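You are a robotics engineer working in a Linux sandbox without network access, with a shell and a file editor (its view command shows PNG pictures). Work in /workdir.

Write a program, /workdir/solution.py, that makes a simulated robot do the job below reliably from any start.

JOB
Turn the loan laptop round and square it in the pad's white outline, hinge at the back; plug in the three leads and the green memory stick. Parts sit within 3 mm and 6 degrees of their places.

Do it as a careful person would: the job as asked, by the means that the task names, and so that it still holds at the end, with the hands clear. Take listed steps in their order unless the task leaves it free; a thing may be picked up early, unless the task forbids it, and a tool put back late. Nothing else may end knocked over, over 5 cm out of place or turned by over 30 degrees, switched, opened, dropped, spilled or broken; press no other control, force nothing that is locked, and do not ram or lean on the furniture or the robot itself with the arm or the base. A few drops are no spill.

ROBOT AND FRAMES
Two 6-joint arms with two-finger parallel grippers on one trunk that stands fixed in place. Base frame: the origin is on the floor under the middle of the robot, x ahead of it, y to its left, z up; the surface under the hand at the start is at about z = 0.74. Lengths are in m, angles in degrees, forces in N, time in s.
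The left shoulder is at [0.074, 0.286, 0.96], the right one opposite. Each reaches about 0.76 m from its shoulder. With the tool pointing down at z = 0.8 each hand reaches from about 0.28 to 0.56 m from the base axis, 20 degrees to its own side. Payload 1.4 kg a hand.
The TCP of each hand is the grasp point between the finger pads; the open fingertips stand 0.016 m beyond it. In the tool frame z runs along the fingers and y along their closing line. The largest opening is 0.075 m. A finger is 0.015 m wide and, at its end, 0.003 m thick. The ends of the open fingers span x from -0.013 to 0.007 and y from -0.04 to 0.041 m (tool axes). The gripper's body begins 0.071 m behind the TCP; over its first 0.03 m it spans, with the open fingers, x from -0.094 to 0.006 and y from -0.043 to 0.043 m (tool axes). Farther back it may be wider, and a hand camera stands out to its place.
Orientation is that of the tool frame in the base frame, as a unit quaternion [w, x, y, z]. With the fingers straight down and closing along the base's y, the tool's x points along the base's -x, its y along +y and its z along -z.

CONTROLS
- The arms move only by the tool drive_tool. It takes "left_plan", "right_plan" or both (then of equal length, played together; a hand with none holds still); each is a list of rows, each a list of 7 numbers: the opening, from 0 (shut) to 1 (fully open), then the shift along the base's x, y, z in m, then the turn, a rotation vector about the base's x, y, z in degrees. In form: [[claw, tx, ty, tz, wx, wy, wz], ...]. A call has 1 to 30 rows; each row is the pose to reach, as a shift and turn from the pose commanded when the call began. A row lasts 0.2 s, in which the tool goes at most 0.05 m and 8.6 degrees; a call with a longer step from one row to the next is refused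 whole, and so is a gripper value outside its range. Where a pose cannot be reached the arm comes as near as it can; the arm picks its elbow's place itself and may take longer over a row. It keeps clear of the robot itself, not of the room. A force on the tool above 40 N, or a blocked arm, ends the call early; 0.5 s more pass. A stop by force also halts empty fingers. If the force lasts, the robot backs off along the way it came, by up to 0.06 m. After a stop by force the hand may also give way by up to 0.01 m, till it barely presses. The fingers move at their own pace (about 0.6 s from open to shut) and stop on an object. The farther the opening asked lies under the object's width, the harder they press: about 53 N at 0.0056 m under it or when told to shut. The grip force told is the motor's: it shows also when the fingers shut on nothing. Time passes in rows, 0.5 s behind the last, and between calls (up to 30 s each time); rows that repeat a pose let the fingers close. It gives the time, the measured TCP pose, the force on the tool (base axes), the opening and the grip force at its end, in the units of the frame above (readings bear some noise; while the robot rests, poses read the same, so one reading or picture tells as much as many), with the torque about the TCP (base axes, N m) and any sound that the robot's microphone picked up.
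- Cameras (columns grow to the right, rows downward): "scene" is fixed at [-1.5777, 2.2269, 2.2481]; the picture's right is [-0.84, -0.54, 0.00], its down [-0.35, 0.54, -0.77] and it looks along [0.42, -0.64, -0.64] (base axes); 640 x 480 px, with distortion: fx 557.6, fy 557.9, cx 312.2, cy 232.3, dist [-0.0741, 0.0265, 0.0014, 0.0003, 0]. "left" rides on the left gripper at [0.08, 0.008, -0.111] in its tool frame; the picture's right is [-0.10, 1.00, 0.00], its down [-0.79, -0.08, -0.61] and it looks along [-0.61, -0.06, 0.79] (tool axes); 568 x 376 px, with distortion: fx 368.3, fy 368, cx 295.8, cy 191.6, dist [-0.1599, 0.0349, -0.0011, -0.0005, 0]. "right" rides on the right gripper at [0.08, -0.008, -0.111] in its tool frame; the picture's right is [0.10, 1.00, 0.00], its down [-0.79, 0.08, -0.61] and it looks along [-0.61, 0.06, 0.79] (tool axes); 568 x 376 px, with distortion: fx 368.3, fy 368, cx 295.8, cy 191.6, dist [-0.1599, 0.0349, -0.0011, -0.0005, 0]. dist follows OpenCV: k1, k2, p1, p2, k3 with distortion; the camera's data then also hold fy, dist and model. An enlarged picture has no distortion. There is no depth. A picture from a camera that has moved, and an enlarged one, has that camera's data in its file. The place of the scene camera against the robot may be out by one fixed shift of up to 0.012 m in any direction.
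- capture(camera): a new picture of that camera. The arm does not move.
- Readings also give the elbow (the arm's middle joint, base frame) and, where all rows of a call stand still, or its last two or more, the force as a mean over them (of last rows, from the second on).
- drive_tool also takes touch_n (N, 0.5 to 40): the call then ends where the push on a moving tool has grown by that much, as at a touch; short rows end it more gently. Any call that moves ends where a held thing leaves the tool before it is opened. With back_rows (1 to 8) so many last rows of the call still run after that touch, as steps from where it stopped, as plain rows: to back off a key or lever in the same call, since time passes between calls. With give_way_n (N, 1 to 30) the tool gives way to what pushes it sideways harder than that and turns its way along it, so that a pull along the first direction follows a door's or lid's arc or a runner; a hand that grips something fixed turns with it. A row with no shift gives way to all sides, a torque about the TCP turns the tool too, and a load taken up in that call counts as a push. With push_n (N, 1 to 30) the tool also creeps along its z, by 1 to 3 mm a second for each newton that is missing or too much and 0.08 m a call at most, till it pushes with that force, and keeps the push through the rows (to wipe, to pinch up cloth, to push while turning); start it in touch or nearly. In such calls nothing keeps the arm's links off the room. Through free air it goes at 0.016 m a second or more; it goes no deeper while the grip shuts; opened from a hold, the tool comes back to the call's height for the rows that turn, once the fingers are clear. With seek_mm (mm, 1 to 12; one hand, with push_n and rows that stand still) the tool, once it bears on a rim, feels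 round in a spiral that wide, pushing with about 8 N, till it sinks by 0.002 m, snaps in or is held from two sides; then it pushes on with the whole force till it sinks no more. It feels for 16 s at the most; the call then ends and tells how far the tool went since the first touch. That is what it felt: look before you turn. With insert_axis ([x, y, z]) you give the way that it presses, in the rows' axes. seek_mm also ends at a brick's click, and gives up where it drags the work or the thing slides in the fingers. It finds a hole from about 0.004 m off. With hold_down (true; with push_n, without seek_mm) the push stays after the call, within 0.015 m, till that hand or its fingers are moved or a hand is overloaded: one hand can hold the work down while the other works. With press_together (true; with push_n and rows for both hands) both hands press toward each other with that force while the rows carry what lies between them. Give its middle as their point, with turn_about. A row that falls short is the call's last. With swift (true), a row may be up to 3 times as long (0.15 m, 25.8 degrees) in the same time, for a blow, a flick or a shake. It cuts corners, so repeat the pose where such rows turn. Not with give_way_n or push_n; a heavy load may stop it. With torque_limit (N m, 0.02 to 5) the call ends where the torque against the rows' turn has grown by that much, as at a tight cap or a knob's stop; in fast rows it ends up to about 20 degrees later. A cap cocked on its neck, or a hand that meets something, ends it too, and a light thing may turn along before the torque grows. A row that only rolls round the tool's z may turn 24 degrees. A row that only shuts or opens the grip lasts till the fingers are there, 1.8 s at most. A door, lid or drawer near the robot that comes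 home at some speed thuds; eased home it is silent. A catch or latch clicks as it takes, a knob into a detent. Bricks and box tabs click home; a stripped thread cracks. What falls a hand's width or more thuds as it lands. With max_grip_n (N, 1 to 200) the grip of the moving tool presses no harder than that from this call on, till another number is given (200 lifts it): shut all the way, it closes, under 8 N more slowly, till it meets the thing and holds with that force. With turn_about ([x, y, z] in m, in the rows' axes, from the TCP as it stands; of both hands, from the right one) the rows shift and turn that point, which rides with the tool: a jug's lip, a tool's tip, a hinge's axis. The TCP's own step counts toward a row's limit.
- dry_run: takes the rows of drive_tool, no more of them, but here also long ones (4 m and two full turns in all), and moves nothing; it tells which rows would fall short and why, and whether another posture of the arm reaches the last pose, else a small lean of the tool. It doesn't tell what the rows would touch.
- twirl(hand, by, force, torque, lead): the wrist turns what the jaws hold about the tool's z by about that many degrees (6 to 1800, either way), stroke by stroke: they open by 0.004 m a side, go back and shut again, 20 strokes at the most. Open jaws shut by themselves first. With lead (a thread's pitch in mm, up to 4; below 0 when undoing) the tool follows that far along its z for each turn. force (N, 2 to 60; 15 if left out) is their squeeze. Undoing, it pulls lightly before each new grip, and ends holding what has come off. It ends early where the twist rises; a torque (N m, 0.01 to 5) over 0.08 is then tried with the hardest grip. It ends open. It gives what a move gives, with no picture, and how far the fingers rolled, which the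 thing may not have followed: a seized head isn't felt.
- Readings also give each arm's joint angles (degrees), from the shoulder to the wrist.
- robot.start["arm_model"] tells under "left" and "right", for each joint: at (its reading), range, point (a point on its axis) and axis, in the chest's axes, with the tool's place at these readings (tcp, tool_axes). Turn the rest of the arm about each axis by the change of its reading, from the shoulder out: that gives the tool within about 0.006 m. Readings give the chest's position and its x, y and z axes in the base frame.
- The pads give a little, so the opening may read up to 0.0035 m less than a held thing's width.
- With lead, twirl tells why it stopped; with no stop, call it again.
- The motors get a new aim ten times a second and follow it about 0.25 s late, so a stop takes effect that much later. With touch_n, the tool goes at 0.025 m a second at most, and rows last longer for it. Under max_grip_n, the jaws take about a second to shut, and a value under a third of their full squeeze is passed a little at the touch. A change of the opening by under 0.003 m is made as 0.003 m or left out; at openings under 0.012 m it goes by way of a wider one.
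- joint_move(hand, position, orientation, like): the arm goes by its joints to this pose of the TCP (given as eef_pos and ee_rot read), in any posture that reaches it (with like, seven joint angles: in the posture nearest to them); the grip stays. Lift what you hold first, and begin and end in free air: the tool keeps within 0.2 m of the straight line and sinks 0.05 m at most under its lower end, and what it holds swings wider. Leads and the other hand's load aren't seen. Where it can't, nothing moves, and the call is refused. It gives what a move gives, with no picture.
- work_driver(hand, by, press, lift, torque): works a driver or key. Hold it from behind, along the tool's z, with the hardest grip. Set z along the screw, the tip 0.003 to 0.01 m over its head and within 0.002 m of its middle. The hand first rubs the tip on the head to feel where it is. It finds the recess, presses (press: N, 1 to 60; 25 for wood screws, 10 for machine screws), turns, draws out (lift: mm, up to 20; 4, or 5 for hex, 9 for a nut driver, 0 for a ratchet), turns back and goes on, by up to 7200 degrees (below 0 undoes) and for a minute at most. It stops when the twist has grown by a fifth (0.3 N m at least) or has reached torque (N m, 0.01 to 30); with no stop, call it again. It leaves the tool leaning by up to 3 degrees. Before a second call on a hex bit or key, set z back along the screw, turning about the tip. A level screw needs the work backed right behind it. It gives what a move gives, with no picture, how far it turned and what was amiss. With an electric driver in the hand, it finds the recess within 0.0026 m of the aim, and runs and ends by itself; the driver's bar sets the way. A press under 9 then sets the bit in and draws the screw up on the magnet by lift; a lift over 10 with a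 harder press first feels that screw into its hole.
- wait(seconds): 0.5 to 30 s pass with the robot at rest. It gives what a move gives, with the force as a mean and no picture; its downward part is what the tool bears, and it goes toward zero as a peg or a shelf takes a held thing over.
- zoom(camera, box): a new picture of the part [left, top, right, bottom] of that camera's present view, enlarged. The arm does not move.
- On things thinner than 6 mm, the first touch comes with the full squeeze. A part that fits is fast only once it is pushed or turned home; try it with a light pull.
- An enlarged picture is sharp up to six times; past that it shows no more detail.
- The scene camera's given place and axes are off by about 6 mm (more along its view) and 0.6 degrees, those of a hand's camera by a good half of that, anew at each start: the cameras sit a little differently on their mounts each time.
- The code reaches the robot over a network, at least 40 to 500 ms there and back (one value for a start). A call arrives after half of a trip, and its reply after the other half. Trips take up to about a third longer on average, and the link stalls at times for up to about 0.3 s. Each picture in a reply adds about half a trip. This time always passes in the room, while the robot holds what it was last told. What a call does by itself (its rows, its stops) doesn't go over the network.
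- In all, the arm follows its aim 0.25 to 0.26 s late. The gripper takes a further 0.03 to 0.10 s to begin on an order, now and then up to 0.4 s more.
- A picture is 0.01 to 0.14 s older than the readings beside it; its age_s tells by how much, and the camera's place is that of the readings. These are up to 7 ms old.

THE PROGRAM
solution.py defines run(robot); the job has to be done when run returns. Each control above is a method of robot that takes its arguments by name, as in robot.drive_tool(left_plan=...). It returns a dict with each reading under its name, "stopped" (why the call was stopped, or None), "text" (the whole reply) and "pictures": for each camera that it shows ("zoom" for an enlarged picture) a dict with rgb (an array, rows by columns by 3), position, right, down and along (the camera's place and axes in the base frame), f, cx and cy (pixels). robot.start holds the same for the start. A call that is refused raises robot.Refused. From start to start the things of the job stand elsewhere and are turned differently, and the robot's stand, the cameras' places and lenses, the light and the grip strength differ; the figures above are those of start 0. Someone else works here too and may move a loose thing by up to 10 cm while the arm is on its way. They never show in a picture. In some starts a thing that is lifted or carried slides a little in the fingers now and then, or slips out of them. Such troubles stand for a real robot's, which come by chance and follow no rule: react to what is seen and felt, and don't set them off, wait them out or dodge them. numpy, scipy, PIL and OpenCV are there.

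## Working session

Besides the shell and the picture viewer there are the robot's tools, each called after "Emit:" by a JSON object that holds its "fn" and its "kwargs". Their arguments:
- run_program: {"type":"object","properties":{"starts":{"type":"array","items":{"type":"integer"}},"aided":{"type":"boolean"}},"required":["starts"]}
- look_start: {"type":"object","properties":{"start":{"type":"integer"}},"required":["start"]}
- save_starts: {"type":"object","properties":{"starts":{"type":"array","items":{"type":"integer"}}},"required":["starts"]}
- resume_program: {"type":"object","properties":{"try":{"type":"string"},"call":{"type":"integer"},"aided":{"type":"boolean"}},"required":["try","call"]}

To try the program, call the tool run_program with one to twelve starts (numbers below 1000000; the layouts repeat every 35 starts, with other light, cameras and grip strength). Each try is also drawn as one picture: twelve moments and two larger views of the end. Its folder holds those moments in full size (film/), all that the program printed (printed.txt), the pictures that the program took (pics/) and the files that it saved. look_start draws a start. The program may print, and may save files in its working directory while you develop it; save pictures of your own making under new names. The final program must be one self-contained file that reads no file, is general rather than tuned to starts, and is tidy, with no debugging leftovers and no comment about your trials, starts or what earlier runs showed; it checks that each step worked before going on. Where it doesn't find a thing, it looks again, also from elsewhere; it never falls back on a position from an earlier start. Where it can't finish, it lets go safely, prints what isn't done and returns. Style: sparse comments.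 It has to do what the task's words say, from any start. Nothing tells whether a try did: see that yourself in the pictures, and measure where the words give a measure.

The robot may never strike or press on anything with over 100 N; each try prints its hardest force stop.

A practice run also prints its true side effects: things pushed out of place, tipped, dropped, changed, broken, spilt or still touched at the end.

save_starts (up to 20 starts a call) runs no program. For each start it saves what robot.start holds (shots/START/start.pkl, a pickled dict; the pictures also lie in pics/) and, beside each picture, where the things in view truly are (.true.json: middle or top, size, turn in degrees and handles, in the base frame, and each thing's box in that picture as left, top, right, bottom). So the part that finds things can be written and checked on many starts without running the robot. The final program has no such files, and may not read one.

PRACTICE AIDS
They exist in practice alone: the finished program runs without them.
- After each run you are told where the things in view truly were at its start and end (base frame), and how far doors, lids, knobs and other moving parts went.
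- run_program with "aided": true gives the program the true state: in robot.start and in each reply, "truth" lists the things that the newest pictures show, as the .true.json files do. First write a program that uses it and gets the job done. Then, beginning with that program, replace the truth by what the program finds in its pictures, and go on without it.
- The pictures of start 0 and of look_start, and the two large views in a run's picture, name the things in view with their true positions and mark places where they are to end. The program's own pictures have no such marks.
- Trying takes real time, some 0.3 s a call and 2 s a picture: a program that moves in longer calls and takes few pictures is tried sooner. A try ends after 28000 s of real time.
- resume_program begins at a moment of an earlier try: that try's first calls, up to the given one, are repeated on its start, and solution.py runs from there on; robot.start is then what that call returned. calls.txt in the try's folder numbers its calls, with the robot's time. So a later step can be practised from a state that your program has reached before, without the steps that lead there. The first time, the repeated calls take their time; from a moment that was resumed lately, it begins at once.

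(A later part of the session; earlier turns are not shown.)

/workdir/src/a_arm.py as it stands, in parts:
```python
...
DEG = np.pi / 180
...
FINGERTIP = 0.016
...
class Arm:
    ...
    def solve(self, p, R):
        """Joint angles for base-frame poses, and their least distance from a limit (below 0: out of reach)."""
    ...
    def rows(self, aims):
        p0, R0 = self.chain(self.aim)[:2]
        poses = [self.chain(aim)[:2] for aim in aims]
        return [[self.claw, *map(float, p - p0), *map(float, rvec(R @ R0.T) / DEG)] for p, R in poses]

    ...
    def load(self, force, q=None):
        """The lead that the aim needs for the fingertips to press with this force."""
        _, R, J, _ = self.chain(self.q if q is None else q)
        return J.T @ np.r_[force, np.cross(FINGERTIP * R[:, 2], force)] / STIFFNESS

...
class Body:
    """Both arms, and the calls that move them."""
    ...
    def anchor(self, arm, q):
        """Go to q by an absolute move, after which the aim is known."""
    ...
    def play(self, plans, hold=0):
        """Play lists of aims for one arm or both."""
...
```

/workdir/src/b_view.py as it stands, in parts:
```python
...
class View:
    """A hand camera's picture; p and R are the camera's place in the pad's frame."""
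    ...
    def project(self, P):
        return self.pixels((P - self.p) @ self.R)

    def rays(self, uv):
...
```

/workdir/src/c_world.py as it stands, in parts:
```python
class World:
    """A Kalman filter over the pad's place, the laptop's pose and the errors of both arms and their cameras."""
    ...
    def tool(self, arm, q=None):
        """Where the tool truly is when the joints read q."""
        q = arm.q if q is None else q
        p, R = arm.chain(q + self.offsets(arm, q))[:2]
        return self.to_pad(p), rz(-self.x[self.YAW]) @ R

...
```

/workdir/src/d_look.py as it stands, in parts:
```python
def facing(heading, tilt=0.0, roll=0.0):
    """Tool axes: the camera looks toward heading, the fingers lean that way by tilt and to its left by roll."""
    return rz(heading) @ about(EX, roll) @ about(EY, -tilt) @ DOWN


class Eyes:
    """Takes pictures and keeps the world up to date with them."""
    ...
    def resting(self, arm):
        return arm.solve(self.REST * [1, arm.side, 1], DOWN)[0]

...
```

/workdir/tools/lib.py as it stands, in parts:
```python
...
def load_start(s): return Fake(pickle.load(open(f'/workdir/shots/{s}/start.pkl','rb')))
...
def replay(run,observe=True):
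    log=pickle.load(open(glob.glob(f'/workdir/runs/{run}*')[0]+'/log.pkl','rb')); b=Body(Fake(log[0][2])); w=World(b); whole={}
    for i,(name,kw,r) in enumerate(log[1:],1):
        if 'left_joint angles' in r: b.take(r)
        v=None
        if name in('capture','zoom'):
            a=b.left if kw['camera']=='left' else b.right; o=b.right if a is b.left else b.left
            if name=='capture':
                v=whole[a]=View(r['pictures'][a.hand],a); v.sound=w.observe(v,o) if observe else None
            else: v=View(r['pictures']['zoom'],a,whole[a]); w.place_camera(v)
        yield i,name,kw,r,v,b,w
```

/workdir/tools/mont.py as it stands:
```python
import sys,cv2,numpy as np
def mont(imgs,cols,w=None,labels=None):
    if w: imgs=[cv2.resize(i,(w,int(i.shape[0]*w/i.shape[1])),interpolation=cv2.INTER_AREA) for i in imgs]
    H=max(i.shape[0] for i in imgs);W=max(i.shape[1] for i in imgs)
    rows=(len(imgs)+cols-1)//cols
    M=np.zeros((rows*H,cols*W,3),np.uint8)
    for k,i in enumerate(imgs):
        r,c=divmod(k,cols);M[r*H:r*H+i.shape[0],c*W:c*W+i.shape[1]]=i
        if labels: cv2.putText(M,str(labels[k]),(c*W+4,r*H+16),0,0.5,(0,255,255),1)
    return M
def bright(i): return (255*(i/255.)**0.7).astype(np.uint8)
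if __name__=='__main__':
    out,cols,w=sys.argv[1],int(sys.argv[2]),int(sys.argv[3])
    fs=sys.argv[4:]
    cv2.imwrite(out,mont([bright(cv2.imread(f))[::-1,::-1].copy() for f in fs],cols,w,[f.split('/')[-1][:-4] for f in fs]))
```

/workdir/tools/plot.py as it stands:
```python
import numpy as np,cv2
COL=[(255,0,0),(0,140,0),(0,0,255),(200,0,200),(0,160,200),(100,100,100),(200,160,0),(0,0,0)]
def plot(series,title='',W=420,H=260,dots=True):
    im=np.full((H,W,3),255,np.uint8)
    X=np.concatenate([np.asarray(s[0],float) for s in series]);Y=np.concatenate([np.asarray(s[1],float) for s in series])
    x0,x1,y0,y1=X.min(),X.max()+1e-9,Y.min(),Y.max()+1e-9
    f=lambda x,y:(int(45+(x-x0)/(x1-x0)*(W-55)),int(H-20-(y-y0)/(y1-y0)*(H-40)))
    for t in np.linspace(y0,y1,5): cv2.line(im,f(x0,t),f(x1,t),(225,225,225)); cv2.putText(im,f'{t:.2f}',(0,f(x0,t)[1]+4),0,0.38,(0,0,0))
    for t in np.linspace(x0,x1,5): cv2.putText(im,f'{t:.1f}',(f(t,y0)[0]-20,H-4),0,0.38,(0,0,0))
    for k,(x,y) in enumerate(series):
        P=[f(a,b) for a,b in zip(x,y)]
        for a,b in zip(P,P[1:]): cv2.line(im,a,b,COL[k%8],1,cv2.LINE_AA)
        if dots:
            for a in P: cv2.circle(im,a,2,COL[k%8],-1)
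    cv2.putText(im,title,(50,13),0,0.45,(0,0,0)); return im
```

```bash
cd /workdir; head -32 runs/013_start32/printed.txt; cat > /tmp/a.py <<'E'
from lib import *
ims=[];lab=[]
for i,name,kw,r,v,b,w in replay('013'):
    if v and i>8: ims.append(bright(v.rgb[::-1,::-1,::-1])); lab.append(f'{i}')
cv2.imwrite('view/m.png',mont(ims[:16],4,500,lab[:16])); cv2.imwrite('view/m2.png',mont(ims[16:],5,400,lab[16:]))
E
./py /tmp/a.py
```

```text
[ 20.3 142.2  13.1] [471.8 193.6 740.5]
True
yellow network plug 10 [0.536, -0.095, 0.746] 8.0
roll 0
True
   e [ 4.   2.2  0.5 -2.2 -4.8  7.4] [ 2.2 -4.5  1.6]
   e [ 3.1  2.5  0.5 -2.6 -1.   4.3] [ 1.3 -2.8  2.1]
   e [ 2.1  2.3  0.7 -2.2 -0.9  3.2] [ 1.1 -1.9  2.1]
   e [ 1.9  2.4  0.6 -0.4 -1.   3.2] [ 1.7 -1.5  2.2]
 z 0.004 [ 1.3 -1.9  8.8] [-0.1  0.5  2.3]
 z 0.0 [ 2.2 -1.8  5.3] [-3.1 -0.9  0.2]
 z -0.004 [ 2.4 -1.5  5.1] [ 2.9 -1.1  6. ]
[ 2.4 -2.3  5.9]
gap 0.014 [ 1.9 -3.   5.7] 50.9
   e [ -3.9   9.9 -16.2   9.3   1.   -0.3] [-2.9  3.2  1.9]
   e [-0.7  7.3 -5.5  0.4 -1.  -0.4] [-0.3  0.3  4.1]
   e [ -0.1   6.4 -10.5   6.2   2.   -0.6] [-0.7  0.5  1.3]
   e [ -0.5   6.7 -11.4   6.1   1.9   0.5] [-1.1  0.6  1.1]
True [ 20.4 142.2  13.8] [0.527, 0.047, 0.748] 1.0 90 call 31
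  in 5 [-1.4  4.7  3.7] [-5.  -3.7  0.4] []
  in 10 [-1.6 10.3  3.2] [-4.8 -3.6  0.3] []
  in 15 [ 3.1 15.2  3.9] [-1.9 -1.7  0.9] []
  in 20 [-1.5 19.4  0.4] [ 0.1 -0.2  0.1] []
  in 25 [-2.  19.6 -0.1] [-1.3 -1.5  1.6] []
[0.528, 0.061, 0.748] [0.49, 0.337, 0.751]
white screen plug 42 [0.449, -0.125, 0.745] 7.0
roll 0
True
   e [ 3.8 -0.1 -7.7  4.9  6.8  8.4] [-2.1 -1.7 -2.6]
   e [ 2.7  0.8 -7.4  4.2  0.9  1.4] [-2.1 -2.5 -2.2]
   e [-0.3 -0.  -7.5  5.1 -2.  -0.6] [-2.8 -1.4 -2.9]
   e [ 0.4  0.8 -2.6  0.2 -0.   0.3] [-1.4 -0.8 -0.5]
```

View /workdir/view/m.png

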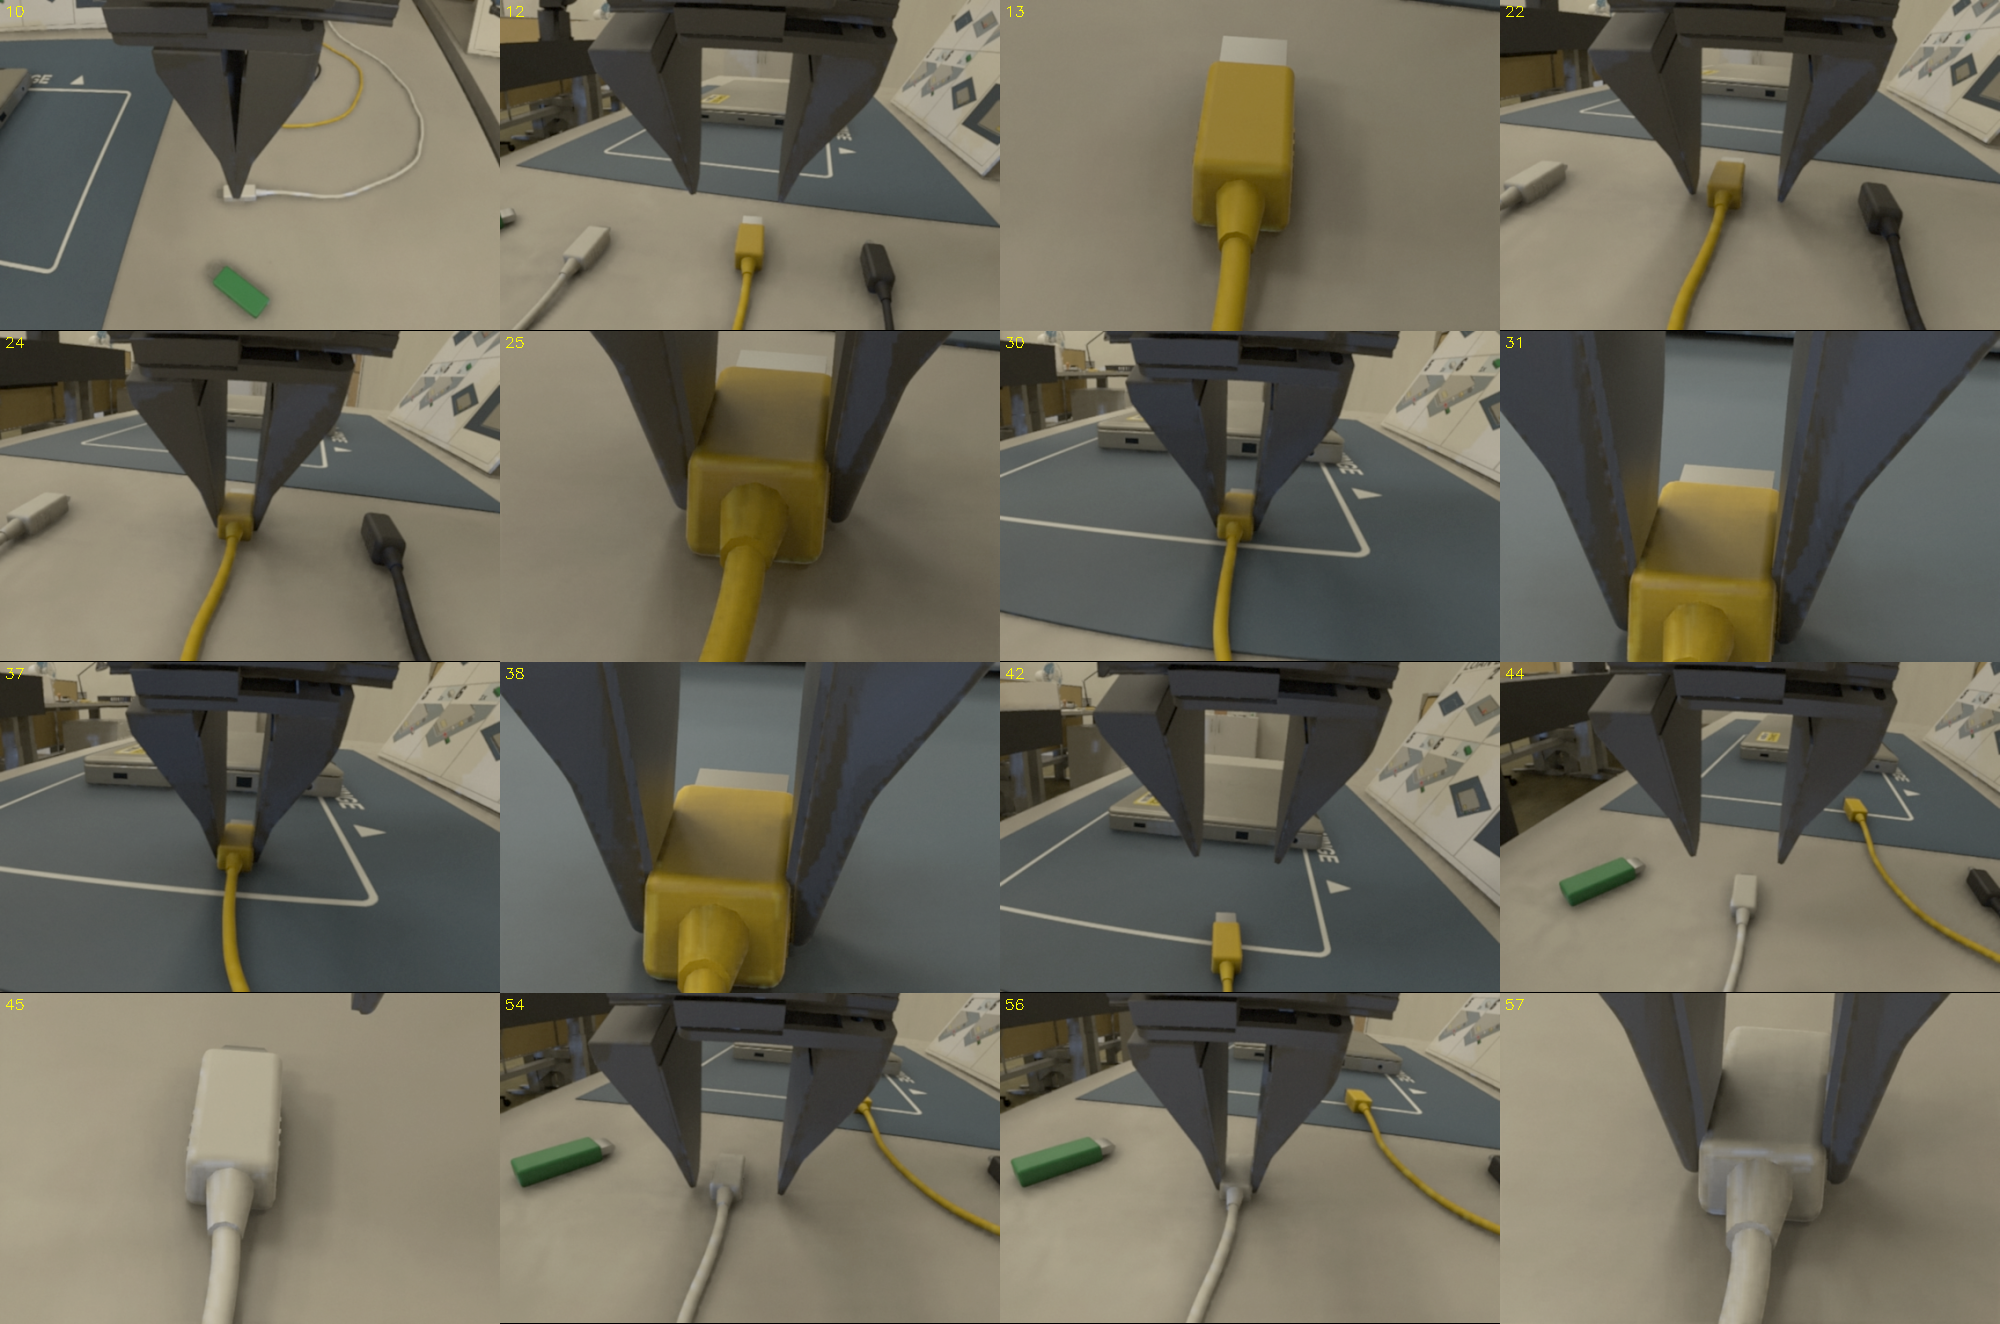

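View /workdir/view/m2.png

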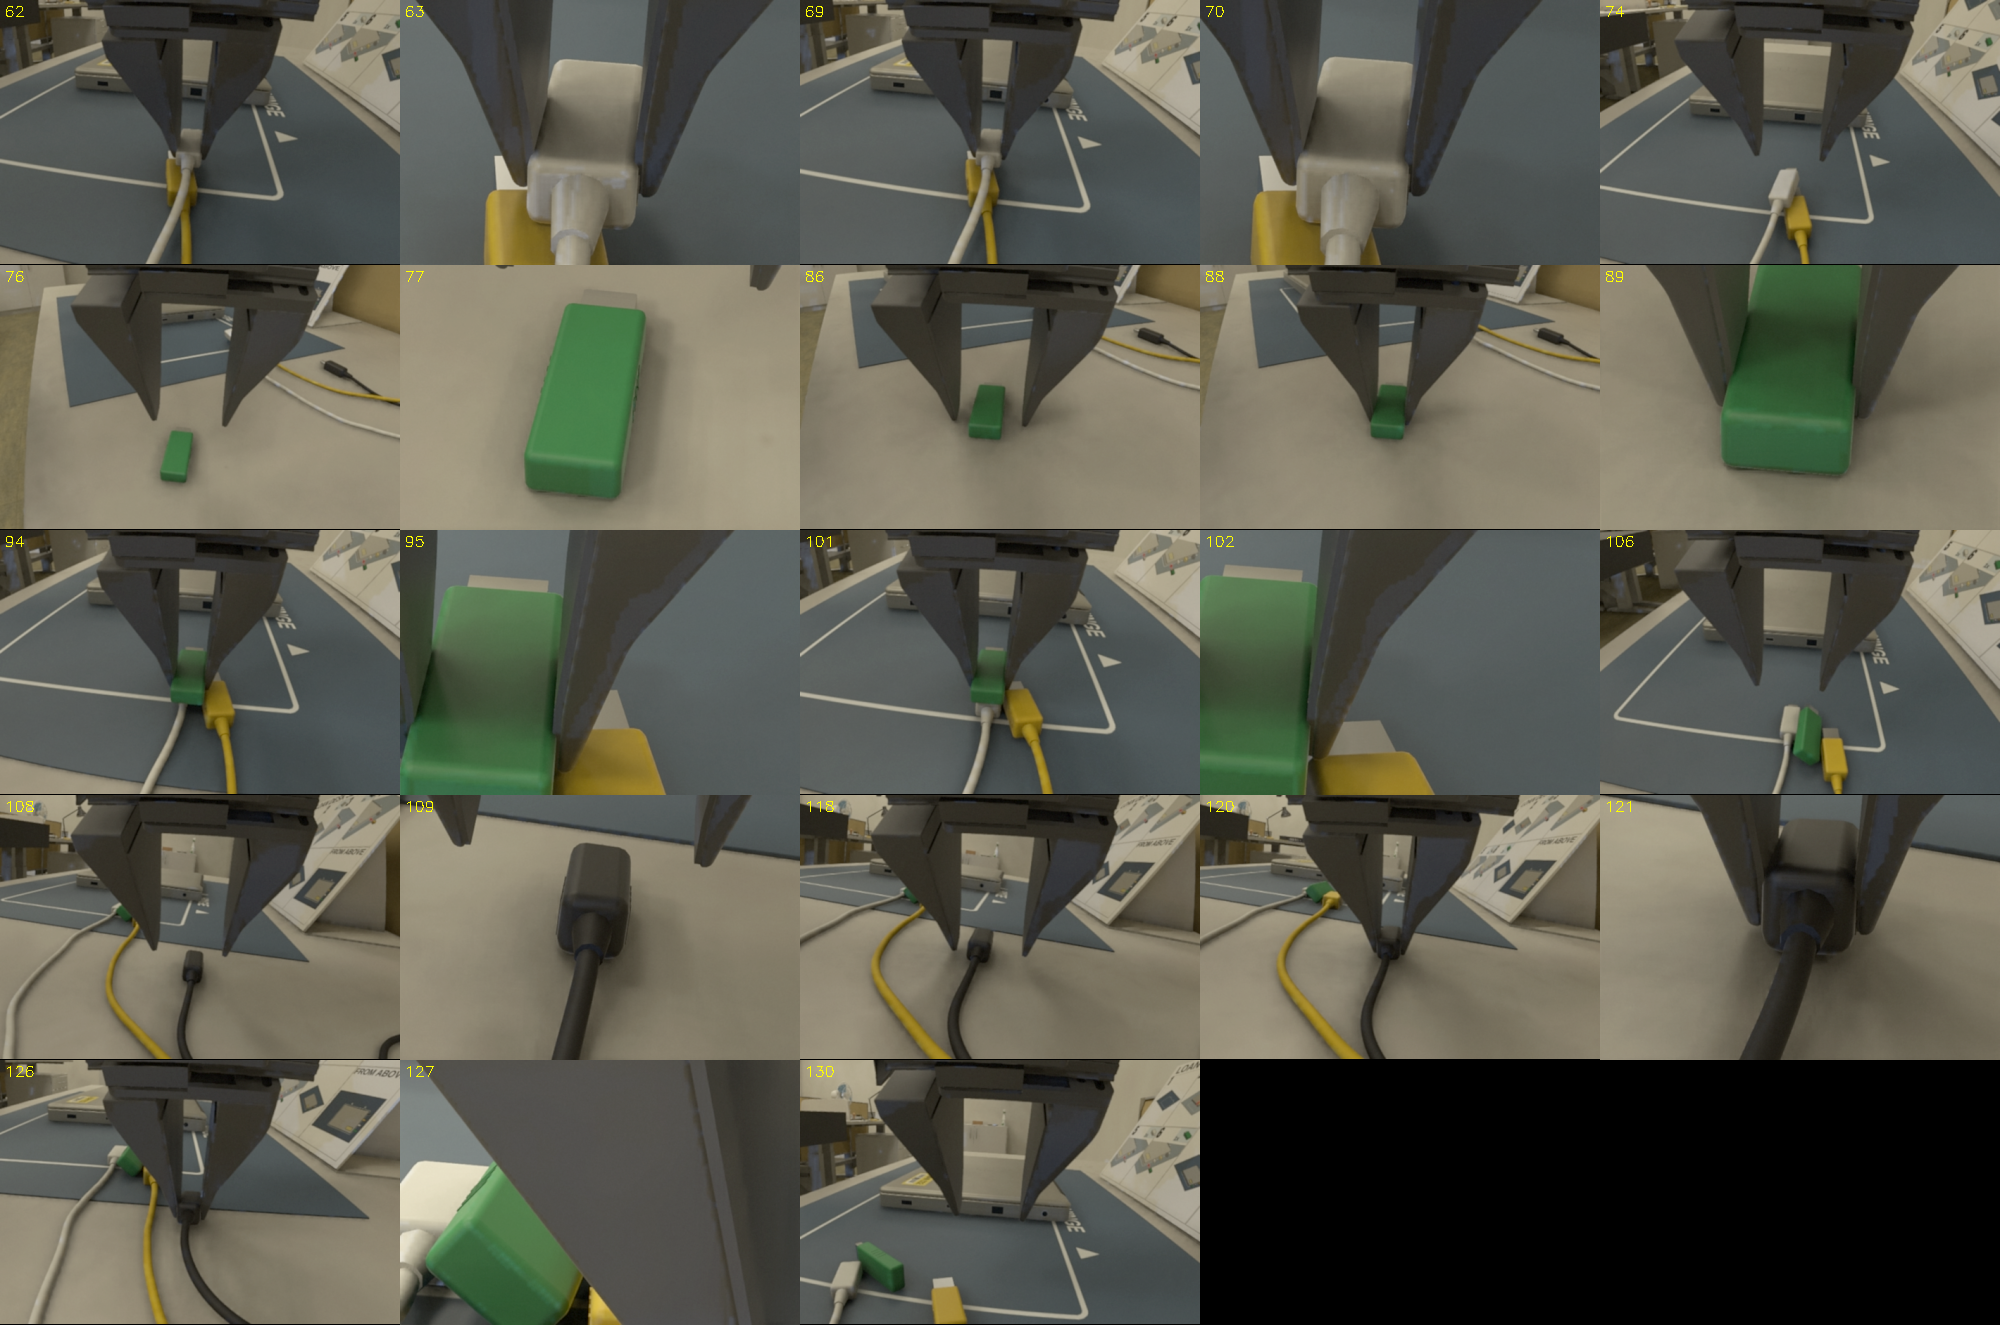

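```bash
cd /workdir; sed -n 1,30p tools/e4.py; cat > /tmp/a.py <<'E'
import pickle,numpy as np,cv2
from plot import plot; from mont import mont
ims=[]
for s in (18,32):
    L=[l for l in pickle.load(open(f'runs/008_start{s}/log.pkl','rb')) if l['what']=='go' and l['hand']=='right']
    c=np.degrees([l['c'] for l in L]); q=np.degrees([l['q'] for l in L]); print(len(L))
    for j in range(6): ims.append(plot([(c[2:,j],q[2:,j])],f'{s} J{j+1}',W=560,H=330))
cv2.imwrite('view/m.png',mont(ims,3))
E
./py /tmp/a.py
```

```text
np.set_printoptions(precision=1,suppress=True,linewidth=200)
def run(robot):
    b = Bot(robot)
    K={h:Kin(robot.start['arm_model'][h],np.array(robot.start['chest position'])) for h in('left','right')}
    def show(tag,h='left'):
        r=b.last; p,R=b.pose(h); q=np.array(r[h+'_joint angles'])[K[h].idx]
        qc=K[h].ik(*b.cmd[h],q)[0]
        T={t['name']:t for t in r['truth']}.get('loan laptop',{})
        print(tag,'t',r['clock'],'p',p*1000,'lag',(p-b.cmd[h][0])*1000,'dq',qc-q,'F',r[h+'_wrist_force'],T.get('centre'),T.get('yaw'),r['stopped'])
    b.go('left',[0.40,0.25,0.85],DOWN,claw=0,hold=3); show('a')
    b.cap('left')
    b.last=robot.wait(seconds=2); show('wait')
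    for ax in range(3):
        for d in (2,2,2,2,-2,-2,-2,-2):
            p=b.cmd['left'][0].copy(); p[ax]+=d/1000; b.go('left',p); show(f'{ax} {d}')
    b.go('left',[0.415,0.28,0.80]); show('over')
    b.go('left',[0.415,0.28,0.79]); show('over')
    for k in range(8):
        p=b.cmd['left'][0].copy(); p[2]-=0.005; b.go('left',p,hold=2); show('press')
        if b.last['left_wrist_force'][2]>22: break
    for k in range(6):
        p=b.cmd['left'][0].copy(); p[1]-=0.01; b.go('left',p,step=0.005,hold=2); show('drag')
    for k in range(4):
        p=b.cmd['left'][0].copy(); p[0]-=0.01; b.go('left',p,step=0.005,hold=2); show('drag')
    p=b.cmd['left'][0].copy(); p[2]=0.85; b.go('left',p); b.cap('left'); show('up')
    T={t['name']:t for t in b.log[-1]['res']['truth']}['loan laptop']; c=T['centre']; print(T)
    b.go('left',[c[0],c[1]+0.19,0.82]); b.go('left',[c[0],c[1]+0.19,0.768]); show('side')
    for k in range(10):
        p=b.cmd['left'][0].copy(); p[1]-=0.005; b.go('left',p,step=0.005,hold=2); show('push')
    p=b.cmd['left'][0].copy(); p[1]+=0.02; b.go('left',p); p[2]=0.9; b.go('left',p); b.cap('left');
58
58
```

View /workdir/view/m.png

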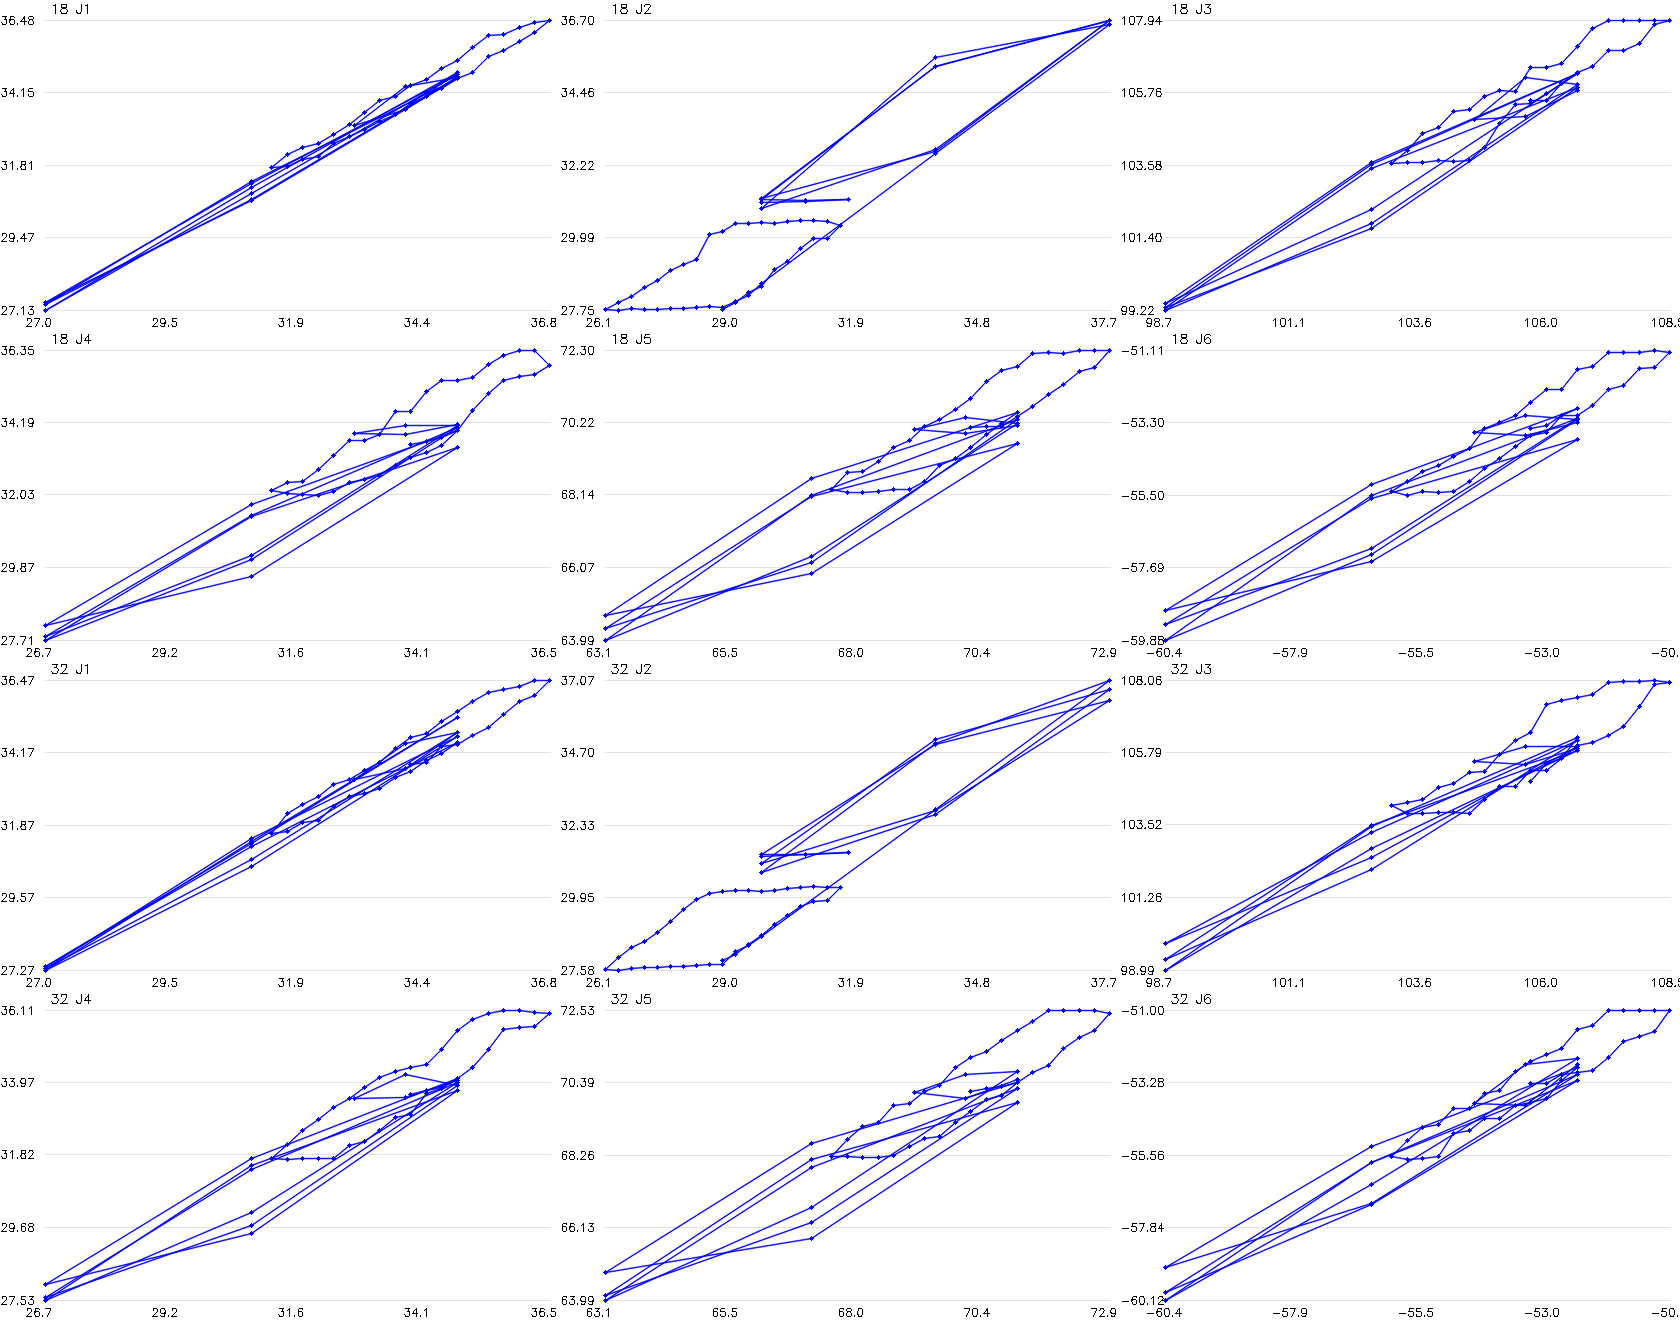

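```bash
cd /workdir; cat > tools/e9.py <<'E'
def run(robot):
    b = Body(robot); w = World(b); e = Eyes(b, w)
    for a in b.arms: b.anchor(a, e.resting(a)); a.claw = 0
    b.play({a: [a.aim] for a in b.arms}, 3)
    shown = []
    def ok(plans):
        kw = {}
        for a, (tip, R) in plans.items():
            q, m = a.solve(tip-FINGERTIP*R[:, 2], R)
            if m < 0: return 'J'
            kw[a.hand+'_plan'] = a.rows([(q+a.aim)/2, q])
        r = robot.dry_run(**kw); good = 'every row is in reach' in r
        if not good and len(shown) < 2: shown.append(1); print(r['text'])
        return '.' if good else 'X'
    L, A = b.left, b.right
    xs = (0.16, 0.18, 0.2, 0.23, 0.26, 0.3)
    for y in (-0.05, 0.05, 0.15, 0.25, 0.35, 0.45):
        o = []
        for tilt in (-15, 0, 15, 30):
            s = ''
            for x in xs:
                k = ok({L: (np.array([x, y, 0.75]), facing(np.arctan2(y-0.3, x-0.06), tilt*DEG))}); s += k
                if k == '.': break
            o.append(s.ljust(6, '.'))
        print('left y', y, o)
    for y in (-0.25, -0.15, -0.05, 0.06):
        o = []
        for tilt in (5, 15, 25, 35):
            s = ''
            for x in (0.13, 0.16, 0.19, 0.22, 0.25, 0.28):
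                k = ok({A: (np.array([x, y, 0.742]), facing(np.pi/2, tilt*DEG))}); s += k
                if k == '.': break
            o.append(s.ljust(6, '.'))
        print('right y', y, o)
    for x in (0.3, 0.45):
      for tilt in (25, 50):
        s = ''
        for dy in (0.3, 0.25, 0.2, 0.16, 0.12, 0.08):
            s += ok({A: (np.array([x, 0.0, 0.745]), facing(np.pi/2, tilt*DEG)), L: (np.array([x, dy, 0.767]), facing(np.arctan2(dy-0.3, x-0.06), 10*DEG))})
        print('pair', x, tilt, s)
E
./build tools/e9.py
```

```text
(no output)
```

Emit:
{"fn": "run_program", "kwargs": {"starts": [26], "aided": true}}

```text
start 26: the program ran to its end; ended at 22 s after 171 calls; force stops 0; side effects: none; picture: runs/014_start26/film.png
truly, at the start (base frame, m): loan laptop middle [0.321, 0.319, 0.751], turned -38.0 degrees; black power plug middle [0.415, -0.174, 0.746], turned 5.0 degrees; yellow network plug middle [0.337, -0.189, 0.746], turned -5.0 degrees; white screen plug middle [0.282, -0.135, 0.745], turned -8.0 degrees; green memory stick middle [0.253, -0.204, 0.745], turned 6.0 degrees; loan laptop lid middle [0.32, 0.319, 0.764], turned to -0.0 degrees (shut 0.0, open 110.0); white screen lead middle [0.433, -0.29, 0.743]; yellow network lead middle [0.479, -0.27, 0.743]; black power lead middle [0.526, -0.218, 0.743]; loan desk leaflet middle [0.678, 0.288, 0.873], turned -91.0 degrees
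truly, at the end (base frame, m): loan laptop middle [0.321, 0.319, 0.751], turned -38.0 degrees; black power plug middle [0.415, -0.174, 0.746], turned 5.0 degrees; yellow network plug middle [0.337, -0.189, 0.746], turned -5.0 degrees; white screen plug middle [0.282, -0.135, 0.745], turned -8.0 degrees; green memory stick middle [0.253, -0.204, 0.745], turned 6.0 degrees; loan laptop lid middle [0.32, 0.319, 0.764], turned to -0.0 degrees (shut 0.0, open 110.0); white screen lead middle [0.433, -0.29, 0.743]; yellow network lead middle [0.479, -0.27, 0.743]; black power lead middle [0.526, -0.218, 0.743]
truly, parts that move: loan laptop lid turns from 0 (shut) to 110 (open) degrees: -0 at the start, -0 to -0 on the way, -0 at the end
left hand would fall short: row 2 (row 2: the arm would meet the robot's body; short by 0.056 m and 6.0 degrees; no clear posture reaches the last pose from here)
left hand would fall short: row 2 (row 2: the arm would meet the robot's body; short by 0.023 m and 2.0 degrees; no clear posture reaches the last pose from here; it does with the tool turned by [-5.0, 14.0, 4.0] degrees about the base axes)
left y -0.05 ['XX....', 'XX....', 'XXX...', 'XXXX..']
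left y 0.05 ['XX....', 'XX....', 'XXXX..', 'XXXXX.']
left y 0.15 ['X.....', 'XX....', 'XXXXX.', 'JXXXX.']
left y 0.25 ['X.....', 'XX....', 'JXXXX.', 'JJJJXX']
left y 0.35 ['X.....', 'XX....', 'JXXXX.', 'JJJJXX']
left y 0.45 ['......', '......', 'XXXXX.', 'JXXXXX']
right y -0.25 ['XXX...', 'JXX...', 'JXX...', 'JXX...']
right y -0.15 ['XXX...', 'XXX...', 'XXX...', 'JJX...']
right y -0.05 ['XXX...', 'XXX...', 'XXX...', 'XXX...']
right y 0.06 ['XXX...', 'XXX...', 'XXX...', 'XXX...']
pair 0.3 25 .....X
pair 0.3 50 ......
pair 0.45 25 ......
pair 0.45 50 ......
```

```bash
cd /workdir; cat >> src/b_view.py <<'E'


def fingertip_pixel(view, guess):
    """The end of a dark finger against a plain, bright ground near this pixel, or None."""
    u, v = np.round(guess).astype(int)
    patch = cv2.GaussianBlur(view.lum, (0, 0), 0.8)[v - 30:v + 30, u - 30:u + 30]
    dark, ground = np.percentile(patch[-8:], 12), np.median(patch[:10])
    share = np.clip((ground - patch) / max(ground - dark, 1), 0, 1)
    _, labels = cv2.connectedComponents((share > 0.5).astype(np.uint8))
    finger = labels == labels[-4, share[-4].argmax()]
    top = finger.any(1).argmax()
    if ground < 1.6 * dark or not 6 < top < 46:
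        return None
    columns, width = np.nonzero(finger[top:top + 5])[1], finger[top + 10].sum()
    if not 6 < width < 24 or share[top - 6:top - 3].mean() > 0.15 or np.ptp(columns) > 16:
        return None
    column = int(round(columns.mean()))
    row = top + 3.5 - share[top - 4:top + 4, max(column - 1, 0):column + 2].mean(1).sum()
    return np.array([u - 30 + columns.mean(), v - 30 + row])
E
cat > /tmp/a.py <<'E'
from lib import *
for h in ('left','right'):
    D={-1:[],1:[]}; both=[]
    for s in range(35):
        b=Body(load_start(s)); a=b.left if h=='left' else b.right; v=View(b.robot.start['pictures'][h],a); v.p,v.R=v.mount,v.mount_axes; got={}
        for sg in(-1,1):
            uv=fingertip_pixel(v,v.project(np.array([0.004,sg*0.039,0.016])))
            if uv is not None:
                r=v.R@v.rays(uv); P=v.p+r*(0.016-v.p[2])/r[2]; D[sg].append(P*1000); got[sg]=P*1000
        if len(got)==2: both.append(got[1]-got[-1])
    for sg in D: print(h,sg,len(D[sg]),np.mean(D[sg],0),np.std(D[sg],0),np.min(D[sg],0),np.max(D[sg],0))
    print(len(both),np.mean(both,0),np.std(both,0))
for i,name,kw,r,v,b,w in replay('013'):
    if name=='capture' and v.arm is b.right and i<80:
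        p,R=w.tool(b.right); o=[]
        for sg in(-1,1):
            g=v.project(p+R@[0.004,sg*(b.right.gap/2+0.0015),0.016]); uv=fingertip_pixel(v,g); o.append(None if uv is None else uv-g)
        print(i,b.right.gap,w.x[29+16:29+19]*1000,o,v.mount*1000)
E
./py /tmp/a.py
```

```text
left -1 27 [  6.5 -40.3  16. ] [2.2 2.4 0. ] [  2.5 -44.8  16. ] [ 10.7 -36.4  16. ]
left 1 25 [ 6.9 38.5 16. ] [2.4 2.2 0. ] [ 2.8 33.9 16. ] [11.  43.2 16. ]
19 [ 0.2 79.1  0. ] [0.5 2.1 0. ]
right -1 33 [  5.2 -40.8  16. ] [2.6 2.8 0. ] [  0.2 -46.2  16. ] [ 11.7 -33.7  16. ]
right 1 14 [ 5.6 36.8 16. ] [2.7 3.7 0. ] [ 0.9 26.  16. ] [11.9 41.4 16. ]
14 [ 0.  79.1  0. ] [0.5 4.  0. ]
8 0.0 [ 0.6 -0.1 -0.4] [None, None] [  80.1   -8.  -110.8]
10 0.0 [ 2.   0.5 -0.3] [None, None] [  80.4   -7.8 -110.9]
12 0.038 [ 2.7 -0.8 -0.3] [None, None] [  80.    -8.  -111.3]
22 0.038 [ 3.1 -0.9 -0.2] [None, None] [  80.2   -7.5 -110.8]
24 0.014 [ 3.5 -1.2 -0.2] [None, None] [  80.3   -7.8 -111. ]
30 0.014 [ 3.7 -1.4 -1.1] [None, None] [  80.3   -8.  -111. ]
37 0.014 [ 3.7 -1.4 -1.1] [None, array([ 2.9, -4.2])] [  80.1   -7.7 -111.1]
42 0.035 [ 3.7 -1.4 -1.1] [array([-1.8, -5.3]), array([-0.3, -4.6])] [  80.2   -7.8 -111.4]
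44 0.038 [ 3.4 -1.3 -1.1] [array([-2.2, -5.3]), array([-0.6, -5.2])] [  80.4   -8.  -110.9]
54 0.038 [ 3.6 -1.2 -0.8] [None, None] [  80.1   -7.6 -111.2]
56 0.013 [ 3.6 -1.2 -0.9] [None, None] [  80.3   -7.8 -110.9]
62 0.013 [ 3.4 -1.2 -0.5] [None, array([ 1.3, -3.8])] [  80.3   -7.8 -111. ]
69 0.013 [ 3.4 -1.2 -0.5] [array([-1.8, -7.2]), array([ 1.2, -4.2])] [  80.4   -7.8 -110.9]
74 0.035 [ 3.4 -1.2 -0.5] [array([-0.6, -5.7]), array([ 0.6, -5.6])] [  80.2   -7.5 -111. ]
76 0.038 [ 3.6 -1.3 -1.2] [array([-1. , -5.8]), array([ 0.4, -5.4])] [  80.2   -7.8 -111. ]
```

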